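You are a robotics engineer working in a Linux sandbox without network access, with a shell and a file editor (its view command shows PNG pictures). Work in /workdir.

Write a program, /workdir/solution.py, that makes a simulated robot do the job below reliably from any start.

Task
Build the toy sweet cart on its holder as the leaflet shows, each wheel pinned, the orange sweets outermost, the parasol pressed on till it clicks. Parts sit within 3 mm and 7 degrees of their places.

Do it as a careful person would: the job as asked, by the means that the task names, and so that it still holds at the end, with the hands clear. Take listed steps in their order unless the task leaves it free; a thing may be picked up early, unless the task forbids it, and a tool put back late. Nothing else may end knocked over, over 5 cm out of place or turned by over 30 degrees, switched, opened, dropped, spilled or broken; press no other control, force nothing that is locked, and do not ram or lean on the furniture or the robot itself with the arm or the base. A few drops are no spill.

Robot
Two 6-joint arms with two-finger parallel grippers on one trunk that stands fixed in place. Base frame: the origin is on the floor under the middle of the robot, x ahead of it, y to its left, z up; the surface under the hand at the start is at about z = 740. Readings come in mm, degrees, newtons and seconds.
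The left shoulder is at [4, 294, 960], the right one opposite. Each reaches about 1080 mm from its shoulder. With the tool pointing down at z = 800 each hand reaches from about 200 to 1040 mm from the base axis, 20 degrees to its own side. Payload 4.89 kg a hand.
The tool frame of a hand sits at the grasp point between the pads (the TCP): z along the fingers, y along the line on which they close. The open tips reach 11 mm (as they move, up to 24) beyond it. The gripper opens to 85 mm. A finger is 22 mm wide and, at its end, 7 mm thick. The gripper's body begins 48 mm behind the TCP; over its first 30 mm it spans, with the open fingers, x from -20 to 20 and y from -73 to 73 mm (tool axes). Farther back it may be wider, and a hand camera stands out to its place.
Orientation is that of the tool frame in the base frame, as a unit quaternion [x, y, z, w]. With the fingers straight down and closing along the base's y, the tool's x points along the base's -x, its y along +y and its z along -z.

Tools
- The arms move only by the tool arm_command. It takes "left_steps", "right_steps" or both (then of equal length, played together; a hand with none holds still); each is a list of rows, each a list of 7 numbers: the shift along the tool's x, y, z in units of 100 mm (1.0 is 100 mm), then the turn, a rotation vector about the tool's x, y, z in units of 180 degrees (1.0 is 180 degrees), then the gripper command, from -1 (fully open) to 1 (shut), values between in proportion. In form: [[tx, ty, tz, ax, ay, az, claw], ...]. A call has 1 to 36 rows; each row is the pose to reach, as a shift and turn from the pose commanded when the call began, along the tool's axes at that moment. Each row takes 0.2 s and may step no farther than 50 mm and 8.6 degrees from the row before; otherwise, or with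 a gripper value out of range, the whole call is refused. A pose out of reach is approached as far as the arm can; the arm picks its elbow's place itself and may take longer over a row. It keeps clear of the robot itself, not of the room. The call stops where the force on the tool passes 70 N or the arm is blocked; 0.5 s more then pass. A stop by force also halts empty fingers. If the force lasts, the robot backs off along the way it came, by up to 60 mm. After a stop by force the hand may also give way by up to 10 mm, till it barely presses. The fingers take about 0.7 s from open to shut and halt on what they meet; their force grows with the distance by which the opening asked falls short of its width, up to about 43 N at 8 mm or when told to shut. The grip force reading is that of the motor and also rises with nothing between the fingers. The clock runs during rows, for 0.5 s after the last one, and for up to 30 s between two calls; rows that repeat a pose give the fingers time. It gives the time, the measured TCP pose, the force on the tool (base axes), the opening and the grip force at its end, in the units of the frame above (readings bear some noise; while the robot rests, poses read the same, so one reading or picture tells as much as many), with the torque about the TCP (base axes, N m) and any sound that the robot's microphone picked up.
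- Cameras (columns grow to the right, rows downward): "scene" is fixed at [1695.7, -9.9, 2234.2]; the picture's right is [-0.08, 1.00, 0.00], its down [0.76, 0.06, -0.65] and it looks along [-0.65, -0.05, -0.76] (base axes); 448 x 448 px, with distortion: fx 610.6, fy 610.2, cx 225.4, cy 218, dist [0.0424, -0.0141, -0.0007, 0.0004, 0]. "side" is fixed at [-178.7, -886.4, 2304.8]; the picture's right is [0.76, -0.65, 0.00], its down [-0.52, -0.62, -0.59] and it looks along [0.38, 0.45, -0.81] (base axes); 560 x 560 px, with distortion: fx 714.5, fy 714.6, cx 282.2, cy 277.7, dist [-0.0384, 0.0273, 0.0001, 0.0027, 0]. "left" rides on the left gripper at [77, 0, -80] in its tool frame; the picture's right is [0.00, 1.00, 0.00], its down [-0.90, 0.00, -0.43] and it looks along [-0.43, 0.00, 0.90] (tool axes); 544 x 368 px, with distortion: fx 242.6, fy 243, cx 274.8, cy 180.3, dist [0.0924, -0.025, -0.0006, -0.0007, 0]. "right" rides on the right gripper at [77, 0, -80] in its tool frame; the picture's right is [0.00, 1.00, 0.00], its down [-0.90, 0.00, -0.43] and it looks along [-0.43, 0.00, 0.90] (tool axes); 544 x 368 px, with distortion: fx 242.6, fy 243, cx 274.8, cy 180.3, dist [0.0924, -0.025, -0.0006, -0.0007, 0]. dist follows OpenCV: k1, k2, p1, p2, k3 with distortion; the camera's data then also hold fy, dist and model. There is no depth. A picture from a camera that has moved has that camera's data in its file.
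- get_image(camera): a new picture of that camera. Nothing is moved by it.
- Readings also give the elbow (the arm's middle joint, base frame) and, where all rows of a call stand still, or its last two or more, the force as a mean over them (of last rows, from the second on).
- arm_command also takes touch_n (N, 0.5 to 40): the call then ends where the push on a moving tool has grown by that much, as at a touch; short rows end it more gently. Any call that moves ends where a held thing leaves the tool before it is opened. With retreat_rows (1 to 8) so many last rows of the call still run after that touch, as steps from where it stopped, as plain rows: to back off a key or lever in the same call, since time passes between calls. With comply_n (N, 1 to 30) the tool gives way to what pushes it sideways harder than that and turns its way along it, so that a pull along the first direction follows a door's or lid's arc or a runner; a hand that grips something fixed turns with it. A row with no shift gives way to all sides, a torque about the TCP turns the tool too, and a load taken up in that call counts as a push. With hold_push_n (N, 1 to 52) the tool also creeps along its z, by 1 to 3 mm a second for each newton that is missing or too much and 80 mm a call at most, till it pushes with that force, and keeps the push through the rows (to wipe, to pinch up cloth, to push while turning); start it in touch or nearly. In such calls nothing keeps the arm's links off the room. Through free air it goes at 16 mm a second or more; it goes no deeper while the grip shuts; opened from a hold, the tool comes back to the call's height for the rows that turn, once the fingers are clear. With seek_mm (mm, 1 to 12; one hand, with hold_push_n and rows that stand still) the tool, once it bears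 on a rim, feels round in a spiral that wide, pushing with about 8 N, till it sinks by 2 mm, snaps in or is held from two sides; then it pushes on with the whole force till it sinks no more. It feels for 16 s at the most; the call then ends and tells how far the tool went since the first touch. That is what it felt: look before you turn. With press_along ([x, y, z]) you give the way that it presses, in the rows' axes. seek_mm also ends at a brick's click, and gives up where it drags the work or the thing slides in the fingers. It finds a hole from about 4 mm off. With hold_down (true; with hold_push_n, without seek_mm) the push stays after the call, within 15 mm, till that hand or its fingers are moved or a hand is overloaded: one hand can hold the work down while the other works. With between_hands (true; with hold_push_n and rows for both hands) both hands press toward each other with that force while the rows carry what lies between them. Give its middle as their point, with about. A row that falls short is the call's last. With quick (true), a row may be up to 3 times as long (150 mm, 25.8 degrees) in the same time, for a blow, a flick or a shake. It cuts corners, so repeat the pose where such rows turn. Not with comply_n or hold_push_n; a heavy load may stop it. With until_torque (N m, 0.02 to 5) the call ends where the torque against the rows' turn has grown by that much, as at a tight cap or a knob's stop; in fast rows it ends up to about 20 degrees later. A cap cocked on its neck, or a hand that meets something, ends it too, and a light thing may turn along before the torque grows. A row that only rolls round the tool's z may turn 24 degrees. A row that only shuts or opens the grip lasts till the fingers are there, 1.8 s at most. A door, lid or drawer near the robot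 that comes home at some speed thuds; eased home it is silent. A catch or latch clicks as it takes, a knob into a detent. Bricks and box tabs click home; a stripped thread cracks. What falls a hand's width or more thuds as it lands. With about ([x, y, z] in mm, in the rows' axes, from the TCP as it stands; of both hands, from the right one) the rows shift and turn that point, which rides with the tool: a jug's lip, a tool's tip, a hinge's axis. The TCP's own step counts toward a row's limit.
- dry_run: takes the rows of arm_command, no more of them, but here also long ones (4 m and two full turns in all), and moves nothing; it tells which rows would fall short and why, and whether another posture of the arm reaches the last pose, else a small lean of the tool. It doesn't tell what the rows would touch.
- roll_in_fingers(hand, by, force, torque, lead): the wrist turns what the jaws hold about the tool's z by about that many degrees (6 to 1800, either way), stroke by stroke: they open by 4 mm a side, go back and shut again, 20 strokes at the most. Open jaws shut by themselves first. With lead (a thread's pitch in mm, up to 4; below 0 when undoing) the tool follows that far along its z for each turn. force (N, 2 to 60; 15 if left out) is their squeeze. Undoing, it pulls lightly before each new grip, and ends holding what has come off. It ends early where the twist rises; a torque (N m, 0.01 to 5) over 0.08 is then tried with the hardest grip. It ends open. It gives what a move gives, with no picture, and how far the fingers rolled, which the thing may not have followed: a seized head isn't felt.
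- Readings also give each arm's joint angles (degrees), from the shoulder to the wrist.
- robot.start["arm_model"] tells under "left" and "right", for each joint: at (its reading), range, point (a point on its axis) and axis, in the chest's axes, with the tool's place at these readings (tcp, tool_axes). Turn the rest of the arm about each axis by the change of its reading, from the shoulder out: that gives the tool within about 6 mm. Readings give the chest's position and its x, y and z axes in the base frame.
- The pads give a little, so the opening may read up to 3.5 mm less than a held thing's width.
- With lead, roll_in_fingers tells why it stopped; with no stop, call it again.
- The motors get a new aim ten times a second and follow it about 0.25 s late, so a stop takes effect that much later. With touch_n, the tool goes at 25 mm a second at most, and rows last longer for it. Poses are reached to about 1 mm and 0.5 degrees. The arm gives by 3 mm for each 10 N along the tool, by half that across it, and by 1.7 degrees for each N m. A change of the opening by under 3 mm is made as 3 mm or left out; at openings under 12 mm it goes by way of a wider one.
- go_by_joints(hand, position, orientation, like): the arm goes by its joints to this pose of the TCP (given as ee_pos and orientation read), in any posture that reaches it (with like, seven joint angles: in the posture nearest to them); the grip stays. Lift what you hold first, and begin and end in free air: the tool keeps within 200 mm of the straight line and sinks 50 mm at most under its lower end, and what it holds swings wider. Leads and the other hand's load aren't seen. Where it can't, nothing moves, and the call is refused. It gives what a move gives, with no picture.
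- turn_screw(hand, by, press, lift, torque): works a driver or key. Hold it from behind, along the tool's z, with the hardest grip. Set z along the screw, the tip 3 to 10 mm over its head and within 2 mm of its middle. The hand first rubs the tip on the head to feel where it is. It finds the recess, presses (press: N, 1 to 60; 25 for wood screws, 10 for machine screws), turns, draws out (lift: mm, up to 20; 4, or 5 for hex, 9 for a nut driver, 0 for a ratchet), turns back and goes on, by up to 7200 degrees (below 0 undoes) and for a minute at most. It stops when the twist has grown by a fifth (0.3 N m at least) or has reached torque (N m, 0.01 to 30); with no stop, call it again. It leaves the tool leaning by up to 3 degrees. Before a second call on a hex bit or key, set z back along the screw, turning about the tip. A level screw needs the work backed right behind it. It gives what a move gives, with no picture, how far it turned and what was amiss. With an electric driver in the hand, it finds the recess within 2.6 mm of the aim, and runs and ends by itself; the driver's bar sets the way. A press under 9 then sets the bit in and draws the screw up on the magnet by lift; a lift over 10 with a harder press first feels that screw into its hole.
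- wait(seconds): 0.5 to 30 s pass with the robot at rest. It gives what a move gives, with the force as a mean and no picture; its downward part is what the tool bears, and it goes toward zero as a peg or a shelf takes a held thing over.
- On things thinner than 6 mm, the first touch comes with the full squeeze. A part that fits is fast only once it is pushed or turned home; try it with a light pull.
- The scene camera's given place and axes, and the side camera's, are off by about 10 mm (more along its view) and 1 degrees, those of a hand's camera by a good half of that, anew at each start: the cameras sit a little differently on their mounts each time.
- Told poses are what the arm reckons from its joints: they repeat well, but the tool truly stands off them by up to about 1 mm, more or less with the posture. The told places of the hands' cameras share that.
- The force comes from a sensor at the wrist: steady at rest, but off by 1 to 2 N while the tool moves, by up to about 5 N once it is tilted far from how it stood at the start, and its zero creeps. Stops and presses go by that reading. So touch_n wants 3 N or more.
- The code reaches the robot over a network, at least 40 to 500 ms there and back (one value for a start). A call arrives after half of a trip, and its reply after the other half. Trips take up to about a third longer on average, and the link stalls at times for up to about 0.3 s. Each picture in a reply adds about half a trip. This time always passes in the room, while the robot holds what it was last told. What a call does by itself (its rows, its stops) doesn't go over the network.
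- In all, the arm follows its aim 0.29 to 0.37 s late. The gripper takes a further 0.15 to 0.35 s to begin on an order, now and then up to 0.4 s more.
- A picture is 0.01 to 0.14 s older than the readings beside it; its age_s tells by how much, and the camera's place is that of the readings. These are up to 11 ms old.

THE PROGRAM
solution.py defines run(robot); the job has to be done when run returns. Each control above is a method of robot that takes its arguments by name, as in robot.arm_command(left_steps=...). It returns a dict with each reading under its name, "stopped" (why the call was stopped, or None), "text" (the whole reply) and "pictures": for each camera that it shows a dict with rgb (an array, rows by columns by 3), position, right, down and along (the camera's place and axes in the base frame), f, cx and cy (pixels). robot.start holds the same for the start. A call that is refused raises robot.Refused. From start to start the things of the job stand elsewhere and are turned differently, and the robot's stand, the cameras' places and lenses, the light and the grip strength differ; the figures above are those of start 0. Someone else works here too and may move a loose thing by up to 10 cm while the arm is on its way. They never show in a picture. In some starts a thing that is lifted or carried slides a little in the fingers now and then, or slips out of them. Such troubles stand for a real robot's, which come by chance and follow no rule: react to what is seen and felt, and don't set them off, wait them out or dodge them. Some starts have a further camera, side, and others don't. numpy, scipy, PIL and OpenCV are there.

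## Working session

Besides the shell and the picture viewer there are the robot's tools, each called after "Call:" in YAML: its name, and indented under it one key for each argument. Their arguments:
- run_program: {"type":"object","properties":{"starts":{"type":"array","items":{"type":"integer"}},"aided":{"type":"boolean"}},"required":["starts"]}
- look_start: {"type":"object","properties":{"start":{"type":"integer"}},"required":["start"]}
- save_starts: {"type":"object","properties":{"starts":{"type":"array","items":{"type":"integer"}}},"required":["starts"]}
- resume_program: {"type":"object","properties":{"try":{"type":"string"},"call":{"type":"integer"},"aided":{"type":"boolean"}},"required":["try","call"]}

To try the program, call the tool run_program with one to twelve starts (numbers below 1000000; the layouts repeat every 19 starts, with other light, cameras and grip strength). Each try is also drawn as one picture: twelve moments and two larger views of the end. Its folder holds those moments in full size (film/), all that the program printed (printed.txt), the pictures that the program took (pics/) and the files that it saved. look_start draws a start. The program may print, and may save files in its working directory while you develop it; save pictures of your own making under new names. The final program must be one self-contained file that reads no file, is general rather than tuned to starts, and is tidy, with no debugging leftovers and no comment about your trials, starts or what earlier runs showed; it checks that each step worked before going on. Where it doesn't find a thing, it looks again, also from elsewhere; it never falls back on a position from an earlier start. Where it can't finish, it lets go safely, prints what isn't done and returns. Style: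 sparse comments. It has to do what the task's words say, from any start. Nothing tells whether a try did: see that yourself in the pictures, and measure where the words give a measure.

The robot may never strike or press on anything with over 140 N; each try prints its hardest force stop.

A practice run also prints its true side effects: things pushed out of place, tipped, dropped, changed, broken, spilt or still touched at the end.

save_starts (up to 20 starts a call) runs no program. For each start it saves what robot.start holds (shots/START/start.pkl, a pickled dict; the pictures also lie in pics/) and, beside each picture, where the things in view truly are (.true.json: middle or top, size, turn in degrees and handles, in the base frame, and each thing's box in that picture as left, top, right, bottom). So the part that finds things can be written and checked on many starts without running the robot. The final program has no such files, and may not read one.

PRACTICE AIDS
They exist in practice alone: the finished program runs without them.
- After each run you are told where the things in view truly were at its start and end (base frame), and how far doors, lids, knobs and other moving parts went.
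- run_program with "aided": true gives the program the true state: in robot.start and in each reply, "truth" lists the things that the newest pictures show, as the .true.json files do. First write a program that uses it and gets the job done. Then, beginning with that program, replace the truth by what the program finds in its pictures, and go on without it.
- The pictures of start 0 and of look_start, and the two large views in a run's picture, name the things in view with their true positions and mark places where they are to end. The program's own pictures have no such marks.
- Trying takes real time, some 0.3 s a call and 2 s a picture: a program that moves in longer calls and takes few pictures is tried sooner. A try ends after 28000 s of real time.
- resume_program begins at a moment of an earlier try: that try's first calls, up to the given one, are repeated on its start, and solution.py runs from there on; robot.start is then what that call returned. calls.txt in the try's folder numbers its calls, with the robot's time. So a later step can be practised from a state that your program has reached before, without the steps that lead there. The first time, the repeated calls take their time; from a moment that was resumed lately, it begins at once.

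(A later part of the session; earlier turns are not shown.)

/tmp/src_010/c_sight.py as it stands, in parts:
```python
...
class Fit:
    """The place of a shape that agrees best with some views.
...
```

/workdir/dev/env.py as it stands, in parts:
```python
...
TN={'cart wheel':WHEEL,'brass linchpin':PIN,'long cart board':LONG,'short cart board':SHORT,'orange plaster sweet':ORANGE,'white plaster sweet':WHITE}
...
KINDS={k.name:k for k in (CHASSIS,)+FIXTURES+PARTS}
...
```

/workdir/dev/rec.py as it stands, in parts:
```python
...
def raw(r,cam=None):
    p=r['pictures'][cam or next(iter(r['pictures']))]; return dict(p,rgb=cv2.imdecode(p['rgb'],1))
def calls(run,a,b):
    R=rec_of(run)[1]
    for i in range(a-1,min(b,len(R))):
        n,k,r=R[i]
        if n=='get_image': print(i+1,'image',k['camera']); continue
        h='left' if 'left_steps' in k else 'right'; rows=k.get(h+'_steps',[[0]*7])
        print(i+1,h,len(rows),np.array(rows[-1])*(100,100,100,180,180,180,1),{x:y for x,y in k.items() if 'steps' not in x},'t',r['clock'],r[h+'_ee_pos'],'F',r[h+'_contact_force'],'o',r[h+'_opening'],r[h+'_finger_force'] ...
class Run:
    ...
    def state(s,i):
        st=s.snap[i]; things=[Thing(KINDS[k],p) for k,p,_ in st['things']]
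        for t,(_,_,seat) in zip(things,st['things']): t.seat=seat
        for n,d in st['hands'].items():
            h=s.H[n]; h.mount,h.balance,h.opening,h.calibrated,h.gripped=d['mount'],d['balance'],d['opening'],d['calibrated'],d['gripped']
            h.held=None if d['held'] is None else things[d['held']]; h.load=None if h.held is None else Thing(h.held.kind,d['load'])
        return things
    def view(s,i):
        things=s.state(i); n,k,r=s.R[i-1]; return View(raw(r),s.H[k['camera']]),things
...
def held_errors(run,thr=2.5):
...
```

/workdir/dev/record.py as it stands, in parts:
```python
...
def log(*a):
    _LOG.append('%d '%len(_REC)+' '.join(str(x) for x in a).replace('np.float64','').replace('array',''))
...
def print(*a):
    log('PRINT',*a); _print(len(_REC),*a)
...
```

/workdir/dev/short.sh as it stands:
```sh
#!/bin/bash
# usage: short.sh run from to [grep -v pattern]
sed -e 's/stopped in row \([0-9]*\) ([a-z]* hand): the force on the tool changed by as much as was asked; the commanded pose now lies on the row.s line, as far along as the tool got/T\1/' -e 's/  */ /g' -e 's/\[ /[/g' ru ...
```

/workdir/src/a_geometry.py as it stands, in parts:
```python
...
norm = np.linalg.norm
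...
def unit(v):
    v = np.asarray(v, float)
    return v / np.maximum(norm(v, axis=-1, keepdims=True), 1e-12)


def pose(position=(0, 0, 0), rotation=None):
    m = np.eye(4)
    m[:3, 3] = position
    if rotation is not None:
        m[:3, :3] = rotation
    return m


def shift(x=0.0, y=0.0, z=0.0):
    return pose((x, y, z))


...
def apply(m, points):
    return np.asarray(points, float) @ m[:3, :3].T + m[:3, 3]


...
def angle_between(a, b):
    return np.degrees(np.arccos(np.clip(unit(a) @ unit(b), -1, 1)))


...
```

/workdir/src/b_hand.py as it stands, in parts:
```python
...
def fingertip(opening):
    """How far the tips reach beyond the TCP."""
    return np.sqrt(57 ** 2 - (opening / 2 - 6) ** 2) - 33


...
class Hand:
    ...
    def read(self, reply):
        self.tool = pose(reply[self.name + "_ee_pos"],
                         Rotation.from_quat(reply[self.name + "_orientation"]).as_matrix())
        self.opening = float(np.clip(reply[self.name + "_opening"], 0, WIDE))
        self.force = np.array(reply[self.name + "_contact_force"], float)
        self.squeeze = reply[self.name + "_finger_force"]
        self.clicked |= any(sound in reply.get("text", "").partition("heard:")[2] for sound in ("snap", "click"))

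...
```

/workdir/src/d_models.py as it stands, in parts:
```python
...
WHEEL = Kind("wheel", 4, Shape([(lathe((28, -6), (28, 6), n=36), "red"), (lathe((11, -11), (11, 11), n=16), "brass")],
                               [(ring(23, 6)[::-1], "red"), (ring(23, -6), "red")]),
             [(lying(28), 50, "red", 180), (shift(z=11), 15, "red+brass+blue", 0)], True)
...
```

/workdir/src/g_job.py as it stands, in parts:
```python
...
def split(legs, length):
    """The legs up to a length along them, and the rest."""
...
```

```bash
cd /workdir; export OMP_NUM_THREADS=1 OPENBLAS_NUM_THREADS=1; cat > /tmp/a.py <<'E'
exec(open('/workdir/dev/rec.py').read())
held_errors('012_start33',1.0)
calls('012_start33',183,190)
calls('012_start33',217,224)
held_errors('012_start25',1.5)
calls('012_start25',183,195)
E
python3 /tmp/a.py 2>&1 | cut -c1-220
```

```text
012_start33 80 white sweet true-belief base [-0.85  0.74  0.26] tool [0.88 0.74 0.05] yaw -99.0
012_start33 98 long board true-belief base [-0.34  1.19 -0.65] tool [-1.19  0.35  0.65] yaw 90.0
012_start33 124 long board true-belief base [  0.39   4.09 -12.6 ] tool [-8.21 -0.4  10.39] yaw -90.0
012_start33 149 long board true-belief base [ 1.1   1.5  -0.49] tool [ 1.58 -0.12  1.09] yaw -130.0
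012_start33 182 wheel true-belief base [-0.38  0.84 -0.66] tool [ 0.48 -0.37  0.96] yaw 90.0
012_start33 216 wheel true-belief base [ 0.92  1.22 -0.79] tool [-1.44 -0.92  0.2 ] yaw -90.0
012_start33 218 wheel true-belief base [ 0.54  1.08 -0.3 ] tool [-1.1  -0.54 -0.2 ] yaw -90.0
012_start33 269 wheel true-belief base [-0.12  0.92  0.77] tool [ 1.2  -0.12  0.1 ] yaw -90.0
012_start33 271 wheel true-belief base [0.04 1.11 0.37] tool [1.05 0.04 0.52] yaw -90.0
012_start33 292 wheel true-belief base [-0.53 -0.24  0.96] tool [ 0.49 -0.53 -0.86] yaw -90.0
012_start33 311 wheel true-belief base [0.15 1.02 0.79] tool [ 0.16  0.16 -1.28] yaw 91.0
012_start33 313 wheel true-belief base [0.13 1.02 1.24] tool [-0.16  0.13 -1.6 ] yaw 91.0
012_start33 352 pin true-belief base [ 0.76  0.89 -0.85] tool [-1.43  0.1  -0.22] yaw -45.0
012_start33 371 pin true-belief base [0.69 1.7  0.29] tool [-1.52 -0.69  0.82] yaw 173.0
012_start33 373 pin true-belief base [ 0.32  1.54 -0.57] tool [-0.86 -0.31  1.4 ] yaw 172.0
012_start33 417 pin true-belief base [-0.08  0.61 -0.98] tool [ 1.08 -0.08  0.4 ] yaw 48.0
012_start33 419 pin true-belief base [ 0.94  0.09 -0.42] tool [0.33 0.94 0.27] yaw 48.0
012_start33 454 pin true-belief base [0.44 0.64 0.97] tool [-0.09  0.45 -1.16] yaw -114.0
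012_start33 456 pin true-belief base [-0.33  0.94  0.38] tool [ 0.5  -0.33 -0.88] yaw -114.0
012_start33 492 short board true-belief base [ 0.91  1.06 -0.79] tool [1.07 0.91 0.78] yaw 90.0
012_start33 494 short board true-belief base [ 0.35  1.65 -0.69] tool [1.65 0.37 0.69] yaw 90.0
012_start33 510 orange sweet true-belief base [1.16 0.99 0.33] tool [ 1.2  -0.99  0.08] yaw -145.0
012_start33 512 orange sweet true-belief base [ 0.73  1.12 -0.36] tool [ 0.57 -1.12  0.59] yaw -145.0
012_start33 532 orange sweet true-belief base [-0.36  0.58  0.77] tool [ 0.6   0.58 -0.6 ] yaw -135.0
012_start33 550 white sweet true-belief base [-0.1   1.13  0.44] tool [ 0.66  0.93 -0.43] yaw 173.0
012_start33 552 white sweet true-belief base [0.   1.07 0.71] tool [ 0.54  0.92 -0.72] yaw 172.0
012_start33 568 white sweet true-belief base [-0.48  0.22  1.01] tool [ 0.8   0.21 -0.79] yaw -115.0
012_start33 570 white sweet true-belief base [-0.2   0.07  1.26] tool [ 0.61  0.07 -1.13] yaw -116.0
012_start33 587 long board true-belief base [ 1.27  0.72 -0.94] tool [-1.28  0.72  0.94] yaw 0.0
012_start33 589 long board true-belief base [ 1.15  0.57 -0.19] tool [-1.15  0.56  0.19] yaw 0.0
012_start33 605 long board true-belief base [ 1.11  0.49 -0.29] tool [-1.11  0.49  0.29] yaw 0.0
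012_start33 607 long board true-belief base [2.   1.42 0.1 ] tool [-2.    1.42 -0.1 ] yaw 0.0
183 right 4 [-5.77 -0.38 13.56 -0.11  0.13 -0.16 -0.24] {'touch_n': 6} t 441.2 [633.0, -86.8, 805.9] F [0.4, 0.7, 1.0] o 56.0 17.0  []
184 image right
185 right 6 [ 0.94 -0.04  0.59  0.02  0.18 -0.1  -0.24] {'touch_n': 12} t 443.5 [633.4, -85.5, 805.9] F [0.4, 0.7, 0.8] o 56.0 16.5  []
186 right 22 [46.93  0.03 22.48 -0.    0.01 -0.03 -0.24] {'touch_n': 5} t 445.8 [632.8, -72.1, 805.8] F [0.5, 0.9, 0.6] o 55.7 16.8 stopped in row 8 (right hand): the force on the tool changed []
187 right 19 [34.85  0.25 16.86 -0.01  0.04 -0.08 -0.24] {'touch_n': 8} t 451.0 [633.1, -33.9, 804.6] F [0.5, 0.6, 0.2] o 55.7 18.1  []
188 right 2 [ 0.    0.    0.    0.   -0.    0.   -0.51] {} t 452.6 [633.1, -33.9, 804.6] F [0.3, 0.7, 1.0] o 64.4 0.0  []
189 right 6 [  0.57  -0.   -62.     0.    -0.     0.    -0.51] {} t 454.5 [632.6, -59.9, 861.3] F [0.8, 1.2, 0.9] o 64.4 0.0  []
190 image right
217 left 4 [-6.29  0.06 13.34  0.1   0.78 -0.12 -0.24] {'touch_n': 6} t 502.6 [633.8, 146.0, 806.0] F [0.4, 0.3, 1.3] o 56.0 16.8  []
218 image left
219 left 6 [ 0.85  0.22  0.54  0.28 -0.05 -0.05 -0.24] {'touch_n': 12} t 504.9 [632.8, 145.7, 805.8] F [0.4, 0.6, 1.1] o 56.0 17.0  []
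220 left 22 [47.02  0.1  22.76 -0.06 -0.04  0.07 -0.24] {'touch_n': 5} t 507.0 [634.0, 133.5, 805.3] F [0.6, 0.2, 0.6] o 55.7 16.8 stopped in row 7 (left hand): the force on the tool changed  []
221 left 20 [36.54  1.02 17.43 -0.17 -0.12  0.2  -0.24] {'touch_n': 8} t 511.8 [632.8, 93.9, 804.9] F [0.0, 1.2, 0.0] o 55.7 16.7  []
222 left 2 [-0.    0.    0.   -0.    0.    0.   -0.51] {} t 513.4 [632.0, 93.6, 805.4] F [0.0, 0.6, 1.2] o 64.4 0.1  []
223 left 6 [  0.71  -0.28 -62.     0.     0.     0.    -0.51] {} t 515.3 [632.1, 119.8, 861.5] F [0.6, 0.1, 0.7] o 64.4 0.1  []
224 image left
012_start25 121 wheel true-belief base [1.03 1.02 0.88] tool [ 1.3   1.04 -0.36] yaw 90.0
012_start25 142 wheel true-belief base [-0.27  1.44 -1.01] tool [-1.74  0.27  0.27] yaw -90.0
012_start25 181 wheel true-belief base [ -0.34  -0.13 -10.5 ] tool [-4.31  0.34  9.58] yaw -90.0
012_start25 183 wheel true-belief base [-0.5  -0.74 -9.78] tool [-3.38  0.47  9.2 ] yaw -90.0
012_start25 299 pin true-belief base [-0.47  1.63  1.49] tool [-2.21  0.47 -0.16] yaw -179.0
012_start25 301 pin true-belief base [-0.49  1.23  0.77] tool [-1.44  0.49  0.16] yaw -179.0
012_start25 366 pin true-belief base [-0.6   4.35 -1.01] tool [ 1.73 -0.03  4.16] yaw -160.0
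012_start25 422 short board true-belief base [ 0.47  0.61 -4.15] tool [0.59 0.46 4.15] yaw -90.0
012_start25 424 short board true-belief base [ 0.52  0.47 -3.52] tool [0.46 0.51 3.53] yaw -90.0
012_start25 532 long board true-belief base [ 1.8   0.31 -4.73] tool [ 0.09 -0.3   5.06] yaw -180.0
012_start25 534 long board true-belief base [ 0.9   0.83 -4.51] tool [-0.64 -0.79  4.56] yaw -180.0
012_start25 545 long board true-belief base [-0.14  0.12 -4.75] tool [-1.5   0.12  4.51] yaw 0.0
012_start25 572 long board true-belief base [ 0.15  1.18 -1.52] tool [-0.37 -1.17  1.49] yaw -180.0
183 image right
184 right 6 [ 0.08  0.41  0.11 -0.07 -0.02 -0.11 -0.24] {'touch_n': 12} t 394.9 [632.4, 94.2, 805.2] F [-0.2, -0.6, 0.5] o 56.0 16.8  []
185 right 22 [47.11  0.04 21.62  0.04 -0.03 -0.09 -0.24] {'touch_n': 5} t 396.5 [632.8, 87.3, 805.4] F [-1.0, -0.5, 0.1] o 56.0 16.2 stopped in row 5 (right hand): the force on the tool changed []
186 right 7 [-7.64  0.35 -0.98  0.03  0.3  -0.26 -0.24] {'touch_n': 12} t 398.6 [632.3, 95.0, 803.3] F [-0.5, 0.1, 0.1] o 56.0 16.8  []
187 right 22 [47.39  0.2  21.67 -0.06  0.08  0.1  -0.24] {'touch_n': 5} t 400.4 [632.1, 86.4, 803.2] F [-1.4, -1.2, 0.7] o 56.0 16.7 stopped in row 6 (right hand): the force on the tool changed []
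188 right 7 [-5.89 -0.45 -7.02 -0.25  0.16  0.26 -0.24] {'touch_n': 12} t 402.5 [632.7, 94.5, 807.3] F [-0.7, -0.6, -0.4] o 56.0 16.3  []
189 right 22 [47.18  0.22 21.73  0.05 -0.07  0.   -0.24] {'touch_n': 5} t 404.3 [632.8, 85.3, 806.7] F [-1.5, 0.5, 0.1] o 55.6 16.3 stopped in row 6 (right hand): the force on the tool changed []
190 right 8 [-10.83   0.3    1.11   0.14  -0.19   0.01  -0.24] {'touch_n': 12} t 406.6 [632.5, 95.0, 801.1] F [-1.0, -0.6, 0.5] o 55.6 16.1  []
191 right 22 [47.37  0.16 21.73  0.05 -0.07  0.   -0.24] {'touch_n': 5} t 408.5 [633.1, 84.4, 801.2] F [-0.7, -0.2, 0.1] o 55.6 16.5 stopped in row 7 (right hand): the force on the tool changed []
192 right 21 [37.84  0.71 17.58  0.14 -0.19  0.01 -0.24] {'touch_n': 8} t 413.4 [632.0, 46.3, 800.8] F [-1.2, 0.6, -1.3] o 55.6 16.3 stopped in row 21 (right hand): the force on the tool change []
193 right 2 [ 0.    0.    0.    0.   -0.    0.   -0.51] {} t 414.9 [632.0, 46.3, 800.8] F [-1.4, -0.6, 0.2] o 64.8 0.1  []
194 right 6 [ -1.03  -0.37 -61.99   0.    -0.     0.    -0.51] {} t 416.8 [631.7, 72.8, 857.5] F [-0.7, -0.2, 0.4] o 64.8 0.1  []
195 image right
```

```bash
cd /workdir; export OMP_NUM_THREADS=1 OPENBLAS_NUM_THREADS=1; cat > dev/t_load.py <<'E'
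exec(open('/workdir/dev/rec.py').read())
import glob
kind=KINDS[sys.argv[1]]
for d in sorted(glob.glob('runs/012_*')):
    run=d[5:]
    if run.endswith('27'): continue
    r=Run(run); L=open(d+'/log.txt').read().split('\n')
    for j,l in enumerate(L):
        w=l.split()
        if len(w)>1 and w[1]=='line' and ' poke ' in L[j+1]:
            i=int(w[0]); n,k,rep=r.R[i-1]; th=r.state(i); h=r.H[k['camera']]
            if h.held.kind is not kind: continue
            v,th=r.view(i); place=v.tool@h.gripped; part=h.held
            pads=(v.tool@shift(z=fingertip(h.opening)-8))[:3,3]; ray=unit(pads-v.pose[:3,3])
            frame=pose(pads,np.c_[np.cross(v.tool[:3,1],ray),v.tool[:3,1],ray])
            f=Fit(part.shape,place,[v],(2,2,4,1,3,1),(3,2,1.5,1.5),frame)
            f0=Fit(part.shape,place,[v],(.6,.6,.15,.6,.7,.6),(3,2,1.5),frame)
            c=apply(place,part.shape.middle)
            tr=[np.array(t['centre']) for t in rep['truth'] if TN.get(t['name']) is kind and 'centre' in t]
            t=min(tr,key=lambda t:norm(t-c))
            print(run[9:],i,h.name[0],'ray',int(angle_between(ray,-Z)),'free',f.change.round(1),round(f.score,2),round(f0.score,2),'dz free %.1f tight %.1f true %.1f'%(apply(f.place,part.shape.middle)[2]-c[2],apply(f0.place,part.shape.middle)[2]-c[2],t[2]-c[2]),'poke',L[j+1].split(']')[1].split()[0])
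E
python3 dev/t_load.py wheel
```

```text
19 147 r ray 16 free [0.5 0.2 4.6 0.1 0.8 0. ] 0.58 0.53 dz free -4.6 tight -0.2 true -0.1 poke -0.6
19 167 l ray 12 free [-0.   0.1  1.2 -0.1  0.3 -0.1] 0.64 0.65 dz free -1.2 tight -0.0 true 2.8 poke 1.02
19 186 l ray 16 free [0.1 0.2 3.5 0.2 6.9 0.1] 0.73 0.62 dz free -3.8 tight -0.3 true -0.3 poke -0.35
19 207 r ray 16 free [-0.5 -0.3  4.5 -0.1  1.3 -0.4] 0.62 0.48 dz free -4.3 tight 0.1 true 0.1 poke 35.22
20 121 r ray 16 free [-0.6  0.4  4.9  0.   0.5  0.3] 0.67 0.57 dz free -4.6 tight 0.1 true -0.0 poke -0.97
20 140 r ray 16 free [-0.6  0.2  4.5 -0.1  0.3  0.2] 0.69 0.57 dz free -4.2 tight 0.1 true 0.1 poke -1.08
20 160 l ray 15 free [ 0.6  0.2 -1.3 -0.1  0.3 -0.1] 0.55 0.53 dz free 1.1 tight -0.2 true -0.1 poke -0.73
20 179 l ray 14 free [-0.4  0.   4.3  0.1  0.9  0. ] 0.64 0.67 dz free -4.1 tight 0.0 true -0.3 poke -2.46
25 123 l ray 15 free [-0.2  0.1  2.7 -0.2  2.2  0.2] 0.62 0.58 dz free -2.6 tight -0.0 true 0.8 poke -1.09
25 142 l ray 13 free [-0.6  0.1  3.2 -0.2  0.3 -0.1] 0.75 0.68 dz free -3.0 tight 0.1 true -1.0 poke -1.63
25 162 r ray 14 free [-0.3  0.1  5.2  0.   0.6  0.1] 0.6 0.45 dz free -5.0 tight 0.0 true -1.2 poke 35.76
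25 183 r ray 17 free [ 0.  -0.  -4.   0.1  2.6 -0.1] 0.28 0.25 dz free 3.6 tight 0.3 true -9.8 poke 39.63
25 258 l ray 84 free [ 0.2  0.1 -1.5  0.  -2.4  0. ] 0.64 0.64 dz free 0.2 tight 0.0 true -0.1 poke 35.81
28 82 l ray 12 free [ 0.5 -0.1  5.  -0.2  0.5 -0.1] 0.74 0.64 dz free -5.0 tight -0.1 true -0.6 poke -1.22
28 102 r ray 19 free [-0.3 -0.   3.4  0.1  1.6 -0.3] 0.68 0.64 dz free -3.2 tight -0.0 true 0.2 poke -0.84
28 122 l ray 13 free [ 0.4 -0.1  4.  -0.2  0.7  0.3] 0.7 0.7 dz free -4.0 tight -0.1 true 0.2 poke -1.75
28 141 l ray 13 free [ 0.4 -0.2  4.  -0.1  0.9 -0. ] 0.82 0.77 dz free -4.1 tight -0.2 true 0.5 poke -1.24
29 127 r ray 16 free [ 0.7 -0.2  5.4 -0.3  0.6 -0.6] 0.57 0.5 dz free -5.4 tight -0.2 true 0.1 poke -0.75
29 146 r ray 15 free [ 0.2 -0.1  4.8 -0.1  0.2 -0.3] 0.64 0.56 dz free -4.6 tight -0.0 true 0.2 poke -0.26
29 166 r ray 22 free [ 0.4 -0.2  3.7 -0.1  1.6 -0.3] 0.69 0.62 dz free -3.5 tight -0.2 true -0.2 poke -1.53
29 186 l ray 14 free [ 0.1 -0.   4.3 -0.1  1.4 -0.1] 0.67 0.6 dz free -4.2 tight -0.1 true 0.3 poke -2.33
31 108 r ray 15 free [ 0.8 -0.   4.4 -0.   1.  -0.5] 0.68 0.61 dz free -4.5 tight -0.2 true 0.7 poke -1.13
31 131 r ray 13 free [-0.8  0.1  3.2  0.1 -1.6 -0. ] 0.7 0.64 dz free -2.9 tight 0.2 true 2.8 poke -0.85
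31 150 r ray 14 free [ 0.4 -0.   5.1  0.1  1.4 -0. ] 0.66 0.55 dz free -5.1 tight -0.2 true -0.2 poke 1.07
31 170 l ray 15 free [-1.4 -0.2  2.9 -0.   2.  -0. ] 0.57 0.63 dz free -2.5 tight 0.3 true -0.8 poke -1.46
33 184 r ray 16 free [-0.2  0.2  4.2  0.1  1.1  0.5] 0.71 0.59 dz free -4.0 tight -0.1 true -0.2 poke 33.71
33 218 l ray 15 free [-0.5  0.1  4.7  0.1  1.4  0.4] 0.7 0.6 dz free -4.5 tight 0.1 true -0.3 poke 35.48
33 251 l ray 15 free [-0.1  0.1  4.1  0.   0.7  0.1] 0.69 0.65 dz free -3.9 tight -0.0 true -0.2 poke -0.75
33 271 r ray 3 free [ 0.8  0.3 -0.1  0.1 -0.1  0.1] 0.92 0.92 dz free 0.2 tight 0.1 true 0.4 poke -2.3
33 292 r ray 2 free [ 0.   0.5 -0.4  0.1  1.7 -0.1] 0.79 0.79 dz free 0.5 tight 0.1 true 1.0 poke -1.68
33 313 l ray 86 free [-0.5  0.   1.7  0.1 -1.7 -0.1] 0.65 0.6 dz free 0.5 tight 0.5 true 1.2 poke -1.32
34 68 r ray 15 free [ 0.2 -0.1  3.1  0.1  0.5  0.3] 0.58 0.54 dz free -3.1 tight -0.1 true 0.8 poke -0.88
34 89 r ray 16 free [-0.7  0.   3.1 -0.2  0.5 -0.7] 0.56 0.51 dz free -2.8 tight 0.2 true 0.3 poke -1.25
34 109 l ray 14 free [-0.7  0.3  3.7  0.   1.3  0.3] 0.72 0.66 dz free -3.4 tight 0.1 true 0.4 poke -1.36
34 128 l ray 14 free [-0.1  0.1  4.3 -0.   0.6 -0.1] 0.76 0.67 dz free -4.2 tight -0.0 true 0.6 poke -1.32
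35 123 l ray 17 free [ 0.3  0.2  4.9 -0.2  1.2 -0.2] 0.68 0.6 dz free -4.8 tight -0.0 true -0.3 poke -0.58
35 143 l ray 15 free [ 0.4  0.2  4.3 -0.   0.7  0. ] 0.67 0.55 dz free -4.3 tight -0.1 true 0.0 poke -2.51
35 162 l ray 16 free [-0.1  0.2  5.1 -0.   1.4  0.2] 0.65 0.63 dz free -4.9 tight -0.0 true -0.2 poke -0.67
35 182 r ray 63 free [-1.1  0.2  0.3  0.3  1.3 -0.1] 0.64 0.65 dz free 1.0 tight 1.0 true 1.1 poke -3.07
37 139 l ray 15 free [-0.8 -0.1  4.1  0.3  1.3  0.2] 0.75 0.68 dz free -3.8 tight 0.1 true 0.2 poke -0.95
37 159 r ray 14 free [-0.  -0.3  5.9 -0.   0.5  0.2] 0.61 0.53 dz free -5.7 tight 0.0 true -0.3 poke -1.67
37 179 l ray 15 free [ 0.1 -0.3  4.5 -0.1  0.7 -0. ] 0.77 0.71 dz free -4.4 tight -0.1 true -0.3 poke -1.31
37 202 r ray 14 free [-0.3 -0.2  6.4 -0.1  1.   0. ] 0.62 0.51 dz free -6.2 tight 0.1 true -0.7 poke -1.67
45 103 r ray 10 free [-1.3  0.5  4.4  0.2 -0.6  0.3] 0.66 0.58 dz free -4.0 tight 0.2 true -0.8 poke -0.42
45 123 r ray 14 free [-0.   0.1  0.3  0.1  0.2  0.1] 0.66 0.7 dz free -0.3 tight -0.0 true 5.6 poke 40.07
45 146 l ray 15 free [-0.2 -0.1  4.6 -0.1  0.8 -0.3] 0.76 0.66 dz free -4.4 tight -0.0 true -0.6 poke -2.35
45 167 r ray 12 free [-0.2  0.4  3.9 -0.1  0.9 -0.3] 0.69 0.67 dz free -3.8 tight -0.0 true 0.4 poke -1.09
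```

```bash
cd /workdir; export OMP_NUM_THREADS=1 OPENBLAS_NUM_THREADS=1; cat > /tmp/a.py <<'E'
exec(open('/workdir/dev/rec.py').read())
import glob
kind=WHEEL
for d in sorted(glob.glob('runs/012_*')):
    run=d[5:]
    if run.endswith('27'): continue
    r=Run(run); L=open(d+'/log.txt').read().split('\n')
    for j,l in enumerate(L):
        w=l.split()
        if len(w)>1 and w[1]=='line' and ' poke ' in L[j+1]:
            i=int(w[0]); n,k,rep=r.R[i-1]; th=r.state(i); h=r.H[k['camera']]
            if h.held.kind is not kind: continue
            c=h.held.centre; out=[]
            cx=np.round((th[0].place[:2,3]-(25,30))/50)*50+(25,30)
            for q in (i,i+1,i+2):
                rep=r.R[q-1][2]
                tr=[t for t in rep.get('truth',[]) if TN.get(t['name']) is kind and 'centre' in t]
                if tr:
                    t=min(tr,key=lambda t:norm(t['centre']-c)); out.append((np.array(t['centre'])-(*cx,795), t['size'], rep.get(h.name+'_ee_pos',[0,0,0])[2]))
            print(run[9:],i,h.name[0],' | '.join('%s %s %s'%o for o in out),'poke',L[j+1].split(']')[1].split()[0], (th[0].place[:3,3]-(*cx,740)).round(1))
E
python3 /tmp/a.py | sed 's/  */ /g'
```

```text
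19 147 r [ 58. -115. 0.] [22.0, 56.0, 56.0] 0 | [ 58. -113. 0.] [22.0, 56.0, 56.0] 805.4 | [ 59. -66. 0.] [22.0, 56.0, 56.0] 805.1 poke -0.6 [ 0.1 -0.1 -0.2]
19 167 l [-57. 114. 3.] [22.0, 56.0, 56.0] 0 | [-58. 111. 3.] [22.0, 56.0, 56.0] 808.9 | [-57. 65. 3.] [22.0, 56.0, 56.0] 808.2 poke 1.02 [ 0.1 -0.1 -0.2]
19 186 l [ 59. 115. 0.] [22.0, 56.0, 56.0] 0 | [ 59. 113. 0.] [22.0, 56.0, 56.0] 805.9 | [60. 65. 0.] [22.0, 56.0, 56.0] 806.0 poke -0.35 [ 0.1 -0.1 -0.2]
19 207 r [ -57. -114. 0.] [22.0, 56.0, 56.0] 0 | [ -57. -114. -1.] [22.0, 56.0, 56.0] 804.4 | [ -57. -102. -1.] [22.0, 56.0, 56.0] 805.2 poke 35.22 [ 0.1 -0.1 -0.2]
20 121 r [ -59. -114. 0.] [22.0, 56.0, 56.0] 0 | [ -58. -113. 0.] [22.0, 56.0, 56.0] 804.8 | [-58. -65. 0.] [22.0, 56.0, 56.0] 805.1 poke -0.97 [-0.1 0.2 0.3]
20 140 r [ 58. -114. 0.] [22.0, 56.0, 56.0] 0 | [ 57. -114. 0.] [22.0, 56.0, 56.0] 805.4 | [ 58. -66. 0.] [22.0, 56.0, 56.0] 805.8 poke -1.08 [-0.1 0.2 0.3]
20 160 l [ 59. 114. 0.] [22.0, 56.0, 56.0] 0 | [ 59. 112. 1.] [22.0, 56.0, 56.0] 807.1 | [59. 65. 0.] [22.0, 56.0, 56.0] 806.1 poke -0.73 [-0.1 0.2 0.3]
20 179 l [-57. 115. 0.] [22.0, 56.0, 56.0] 0 | [-57. 115. 0.] [22.0, 56.0, 56.0] 805.9 | [-58. 65. -1.] [22.0, 56.0, 56.0] 805.3 poke -2.46 [-0.1 0.2 0.3]
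25 123 l [ -58. -113. 1.] [22.0, 56.0, 56.0] 0 | [ -59. -114. 1.] [22.0, 56.0, 56.0] 806.5 | [-58. -66. 1.] [22.0, 56.0, 56.0] 805.9 poke -1.09 [ 0.2 -0.1 0.1]
25 142 l [-58. 115. -1.] [22.0, 56.0, 56.0] 0 | [-58. 114. 0.] [22.0, 56.0, 56.0] 805.6 | [-58. 65. 0.] [22.0, 56.0, 56.0] 805.1 poke -1.63 [ 0.2 -0.1 0.1]
25 162 r [ 58. -114. -1.] [22.0, 56.0, 56.0] 0 | [ 59. -114. -2.] [22.0, 56.0, 56.0] 805.3 | [ 59. -102. -1.] [22.0, 56.0, 56.0] 805.5 poke 35.76 [ 0.2 -0.1 0.1]
25 183 r [ 58. 112. -10.] [22.0, 56.0, 56.0] 0 | [ 57. 112. -10.] [22.0, 56.0, 56.0] 805.2 | [ 58. 105. -10.] [22.0, 56.0, 56.0] 805.4 poke 39.63 [ 0.2 -0.1 0.1]
25 258 l [ 58. 114. 0.] [22.0, 56.0, 56.0] 0 | [ 58. 113. 0.] [22.0, 56.0, 56.0] 801.7 | [ 58. 102. -1.] [22.0, 56.0, 56.0] 801.7 poke 35.81 [ 0.2 -0.1 0.1]
28 82 l [-57. 114. 0.] [22.0, 56.0, 56.0] 0 | [-57. 114. 0.] [22.0, 56.0, 56.0] 805.6 | [-57. 65. 0.] [22.0, 56.0, 56.0] 805.1 poke -1.22 [ 0.2 -0.1 -0. ]
28 102 r [ 58. -115. 0.] [22.0, 56.0, 56.0] 0 | [ 59. -114. 0.] [22.0, 56.0, 56.0] 805.3 | [ 58. -66. 0.] [22.0, 56.0, 56.0] 805.0 poke -0.84 [ 0.2 -0.1 -0. ]
28 122 l [ 59. 114. 1.] [22.0, 56.0, 56.0] 0 | [ 58. 114. 0.] [22.0, 56.0, 56.0] 806.0 | [58. 65. 0.] [22.0, 56.0, 56.0] 805.8 poke -1.75 [ 0.2 -0.1 -0. ]
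28 141 l [ -58. -114. 0.] [22.0, 56.0, 56.0] 0 | [ -57. -114. 0.] [22.0, 56.0, 56.0] 805.7 | [-57. -65. 0.] [22.0, 56.0, 56.0] 806.1 poke -1.24 [ 0.2 -0.1 -0. ]
29 127 r [ -58. -114. 0.] [22.0, 56.0, 56.0] 0 | [ -58. -114. 0.] [22.0, 56.0, 56.0] 806.0 | [-59. -66. 0.] [22.0, 56.0, 56.0] 805.8 poke -0.75 [-0.5 0.2 0.1]
29 146 r [ 58. -114. 0.] [22.0, 56.0, 56.0] 0 | [ 58. -113. 0.] [22.0, 56.0, 56.0] 805.1 | [ 57. -65. 0.] [22.0, 56.0, 56.0] 805.4 poke -0.26 [-0.5 0.2 0.1]
29 166 r [-59. 114. 0.] [22.0, 56.0, 56.0] 0 | [-59. 114. 0.] [22.0, 56.0, 56.0] 806.2 | [-59. 65. 0.] [22.0, 56.0, 56.0] 805.4 poke -1.53 [-0.5 0.2 0.1]
29 186 l [ 58. 115. 0.] [22.0, 56.0, 56.0] 0 | [ 57. 115. 0.] [22.0, 56.0, 56.0] 805.2 | [57. 65. 0.] [22.0, 56.0, 56.0] 805.5 poke -2.33 [-0.5 0.2 0.1]
31 108 r [ -57. -116. 1.] [22.0, 56.0, 56.0] 0 | [ -58. -114. 0.] [22.0, 56.0, 56.0] 805.1 | [-58. -66. 0.] [22.0, 56.0, 56.0] 804.7 poke -1.13 [-0. -1. -0.4]
31 131 r [ 58. -115. 1.] [22.0, 56.0, 56.0] 0 | [ 57. -113. 0.] [22.0, 56.0, 56.0] 804.1 | [ 58. -66. 1.] [22.0, 56.0, 56.0] 804.2 poke -0.85 [-0. -1. -0.4]
31 150 r [-59. 112. -1.] [22.0, 56.0, 56.0] 0 | [-59. 111. -1.] [22.0, 56.0, 56.0] 805.2 | [-59. 65. 0.] [22.0, 56.0, 56.0] 806.1 poke 1.07 [-0. -1. -0.4]
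31 170 l [ 57. 114. -2.] [22.0, 56.0, 56.0] 0 | [ 57. 114. -1.] [22.0, 56.0, 56.0] 805.0 | [57. 65. 0.] [22.0, 56.0, 56.0] 805.1 poke -1.46 [-0. -1. -0.4]
33 184 r [ 58. -115. 0.] [22.0, 56.0, 56.0] 0 | [ 58. -114. 0.] [22.0, 56.0, 56.0] 805.9 | [ 58. -101. 0.] [22.0, 56.0, 56.0] 805.8 poke 33.71 [ 0.3 -0.4 0. ]
33 218 l [ 59. 114. 0.] [22.0, 56.0, 56.0] 0 | [ 58. 114. 0.] [22.0, 56.0, 56.0] 805.8 | [ 59. 102. -1.] [22.0, 56.0, 56.0] 805.3 poke 35.48 [ 0.3 -0.4 0. ]
33 251 l [-58. 114. 0.] [22.0, 56.0, 56.0] 0 | [-57. 113. -1.] [22.0, 56.0, 56.0] 804.5 | [-58. 65. 0.] [22.0, 56.0, 56.0] 805.1 poke -0.75 [ 0.3 -0.4 0. ]
33 271 r [ -58. -115. 0.] [22.0, 56.0, 56.0] 0 | [ -59. -114. 0.] [22.0, 56.0, 56.0] 803.8 | [-59. -65. 0.] [22.0, 56.0, 56.0] 804.0 poke -2.3 [ 0.3 -0.4 0. ]
33 292 r [ 57. -115. 1.] [22.0, 56.0, 56.0] 0 | [ 57. -114. 1.] [22.0, 56.0, 56.0] 801.2 | [ 57. -65. 0.] [22.0, 56.0, 56.0] 800.9 poke -1.68 [ 0.3 -0.4 0. ]
33 313 l [ 58. 114. 1.] [22.0, 56.0, 56.0] 0 | [ 58. 113. 1.] [22.0, 56.0, 56.0] 801.2 | [58. 65. 1.] [22.0, 56.0, 56.0] 801.1 poke -1.32 [ 0.3 -0.4 0. ]
34 68 r [ 58. -114. 1.] [22.0, 56.0, 56.0] 0 | [ 58. -113. 1.] [22.0, 56.0, 56.0] 805.4 | [ 59. -66. 0.] [22.0, 56.0, 56.0] 804.8 poke -0.88 [-0.1 -0.5 -0. ]
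34 89 r [ -58. -114. 0.] [22.0, 56.0, 56.0] 0 | [ -58. -114. 0.] [22.0, 56.0, 56.0] 805.6 | [-58. -66. 0.] [22.0, 56.0, 56.0] 805.7 poke -1.25 [-0.1 -0.5 -0. ]
34 109 l [-58. 114. 1.] [22.0, 56.0, 56.0] 0 | [-58. 114. 0.] [22.0, 56.0, 56.0] 804.7 | [-59. 65. 0.] [22.0, 56.0, 56.0] 803.8 poke -1.36 [-0.1 -0.5 -0. ]
34 128 l [ 58. 114. 1.] [22.0, 56.0, 56.0] 0 | [ 58. 113. 0.] [22.0, 56.0, 56.0] 805.5 | [58. 65. 0.] [22.0, 56.0, 56.0] 805.4 poke -1.32 [-0.1 -0.5 -0. ]
35 123 l [-59. 115. 0.] [22.0, 56.0, 56.0] 0 | [-59. 113. 0.] [22.0, 56.0, 56.0] 805.3 | [-58. 65. -1.] [22.0, 56.0, 56.0] 805.1 poke -0.58 [-0.3 0.1 0.4]
35 143 l [ -59. -115. 1.] [22.0, 56.0, 56.0] 0 | [ -58. -115. 0.] [22.0, 56.0, 56.0] 805.1 | [-58. -66. 0.] [22.0, 56.0, 56.0] 805.2 poke -2.51 [-0.3 0.1 0.4]
35 162 l [ 58. 115. 0.] [22.0, 56.0, 56.0] 0 | [ 59. 113. 0.] [22.0, 56.0, 56.0] 805.3 | [59. 65. 0.] [22.0, 56.0, 56.0] 805.2 poke -0.67 [-0.3 0.1 0.4]
35 182 r [ 59. -117. 0.] [22.0, 56.0, 56.0] 0 | [ 58. -116. 1.] [22.0, 56.0, 56.0] 804.8 | [ 58. -66. 0.] [22.0, 56.0, 56.0] 803.9 poke -3.07 [-0.3 0.1 0.4]
37 139 l [-58. 115. 0.] [22.0, 56.0, 56.0] 0 | [-58. 113. -1.] [22.0, 56.0, 56.0] 805.2 | [-58. 65. 0.] [22.0, 56.0, 56.0] 805.4 poke -0.95 [0.5 0.4 0.1]
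37 159 r [ -56. -114. -1.] [22.0, 56.0, 56.0] 0 | [ -57. -114. -1.] [22.0, 56.0, 56.0] 805.5 | [-57. -66. -1.] [22.0, 56.0, 56.0] 806.0 poke -1.67 [0.5 0.4 0.1]
37 179 l [ 58. 115. 0.] [22.0, 56.0, 56.0] 0 | [ 59. 114. 0.] [22.0, 56.0, 56.0] 806.4 | [60. 65. 0.] [22.0, 56.0, 56.0] 806.6 poke -1.31 [0.5 0.4 0.1]
37 202 r [ 57. -115. -1.] [22.0, 56.0, 56.0] 0 | [ 58. -114. -1.] [22.0, 56.0, 56.0] 804.6 | [ 58. -66. 0.] [22.0, 56.0, 56.0] 805.4 poke -1.67 [0.5 0.4 0.1]
45 103 r [ -59. -114. -1.] [22.0, 56.0, 56.0] 0 | [ -58. -113. -1.] [22.0, 56.0, 56.0] 805.5 | [-58. -66. -1.] [22.0, 56.0, 56.0] 805.5 poke -0.42 [-0.9 0.5 0.1]
45 123 r [-59. 114. 6.] [22.0, 56.0, 56.0] 0 | [-58. 113. 5.] [22.0, 56.0, 56.0] 810.9 | [-59. 106. 5.] [22.0, 56.0, 56.0] 810.4 poke 40.07 [-0.9 0.5 0.1]
45 146 l [ 58. 116. 0.] [22.0, 56.0, 56.0] 0 | [ 57. 114. 0.] [22.0, 56.0, 56.0] 804.8 | [57. 65. 0.] [22.0, 56.0, 56.0] 804.6 poke -2.35 [-0.9 0.5 0.1]
45 167 r [ 58. -114. 0.] [22.0, 56.0, 56.0] 0 | [ 57. -114. 0.] [22.0, 56.0, 56.0] 805.9 | [ 58. -66. 0.] [22.0, 56.0, 56.0] 805.7 poke -1.09 [-0.9 0.5 0.1]
```

```bash
cd /workdir; export OMP_NUM_THREADS=1 OPENBLAS_NUM_THREADS=1; dev/short.sh 012_start19 160 172 chassis;  dev/short.sh 012_start19 205 214 chassis; dev/short.sh 012_start45 119 134 chassis; dev/short.sh 012_start25 160 168 chassis; dev/short.sh 012_start25 256 264 chassis; cat > /tmp/a.py <<'E'
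exec(open('/workdir/dev/rec.py').read())
r=Run('012_start33')
ims=[]
for i in (184,190,313,319):
    n,k,rep=r.R[i-1]
    if n!='get_image': print(i,n); continue
    ims.append(cv2.resize(raw(rep)['rgb'][40:368,120:430],None,fx=2,fy=2,interpolation=cv2.INTER_CUBIC))
cv2.imwrite('v/a.png',np.vstack([np.hstack(ims[:2]),np.hstack((ims[2:]+ims)[:2])])[...,::-1])
E
python3 /tmp/a.py
```

```text
161 grip 56.0 17.9 [0.03 0.32 0.42 -0.01 -0.14 -0.1 ] [0.9 -1.6 -1. ]
165 load [0.46 0.08 0.02 -0.06 -0.13 -0.11] 0.48 102 [(0.64), (0.61)]
165 SLID wheel [-0.06 -0.02 -3.04]
167 load [0.02 0.06 0.02 0.01 -0.01 -0.03] 0.65 100 [(0.6), (0.32)]
167 line [-0.44 -2.28 -0.79 0.52 -0.23 0. ]
169 poke [0. 0. -0.] 1.02 [-0.4 1.9 -0.9] [-1.12 -0.52 -0.01 0.16 0.05 0.09]
172 seated wheel [-0.13 0.12 -0.07 -0.13 0.27 -0. ] 0.77 94
172 MOVE wheel left seat [-207. 303. 28.] [58. 66. 55.] 25 25
205 load [-0.53 -0.21 0.06 -0.12 -1.47 -0.34] 0.48 118 [(0.56), (0.25)]
207 load [-0.41 -0.18 0.06 -0.07 -1.17 -0.23] 0.48 119 [(0.58), (0.27)]
207 line [-0.38 -0.04 1.08 -0.21 -0.1 -0. ]
209 poke [0. 0. 0.] 35.22 [0. -0.6 -0.3] [-31.62 -0.54 -15.54 -0.06 -0.15 0.19]
210 push 8 -1.47 [-0.1 -0.9 0.3] [1.59 0.46 0.11 -0.02 -0.15 0.03]
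213 seated wheel [0.12 -0.03 0.29 -0.55 1.04 0. ] 0.76 94
213 MOVE pin right seat [153. -96. 7.] [58. -85. 61.] 38 52
121 load [0.85 0.12 0.04 0.01 -0.54 0.09] 0.48 97 [(0.6), (0.65)]
121 SLID wheel [0.09 0.69 -5.89]
123 load [-0. 0.13 0. 0.02 0.08 0.06] 0.7 101 [(0.63), (0.31)]
123 line [-0.22 1.45 0.14 -0.01 -0.25 0. ]
125 poke [0. 0. -0.] 40.07 [0. 1. 0.2] [-36.9 0.52 -15.64 0.11 -0.14 -0.07]
127 poke [0.01 0. -2. ] -0.33 [-0.2 1.7 -1.1] [-0.78 -0.35 2.58 -0.36 0.02 -0.17]
130 seated wheel [-0.31 -0.02 -0.21 -0.4 0.94 -0. ] 0.79 93
130 MOVE wheel left seat [208. 332. 28.] [58. 66. 55.] 25 25
160 load [-0.13 0.13 0.07 0.05 -1.82 0.05] 0.39 116 [(0.52), (0.29)]
162 load [-0.13 0.02 0.08 0.07 -1.9 0.03] 0.45 115 [(0.54), (0.37)]
162 line [-0.41 -0.8 0.54 0.54 -0.21 -0. ]
164 poke [0. 0. 0.] 35.76 [-0.4 0.4 0.5] [-31.97 0.17 -16.01 -0.04 -0.19 0.08]
165 push 8 -0.95 [0. -0.3 0.9] [1.2 -0.18 -0.28 0.1 -0.02 0.2 ]
168 seated wheel [-0.26 -0.1 0.34 0.09 0.03 -0. ] 0.72 92
168 MOVE wheel right seat [-168. -347. 28.] [58. 66. 55.] 29 25
256 load [0.05 0.04 -0.06 0.02 -0.12 -0.03] 0.63 200 [(0.48), (0.13)]
258 load [0.01 0.21 -0.08 -0.01 -0.17 -0.08] 0.64 201 [(0.49), (0.12)]
258 line [0.12 0.27 0.25 -0.22 0.23 0. ]
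260 poke [0. 0. -0.] 35.81 [-0.2 -0.5 -0.3] [25.21 0.06 -25.43 0.31 0.24 0.03]
261 push 8 -0.99 [0.5 0.7 -0.5] [-0.85 0.23 0.56 -0.61 -0.23 0.14]
264 seated wheel [0.62 0.23 -1.01 -0.37 0.08 -0. ] 0.78 177
264 MOVE pin right seat [91. -124. 7.] [58. -85. 61.] 45 45
319 arm_command
```

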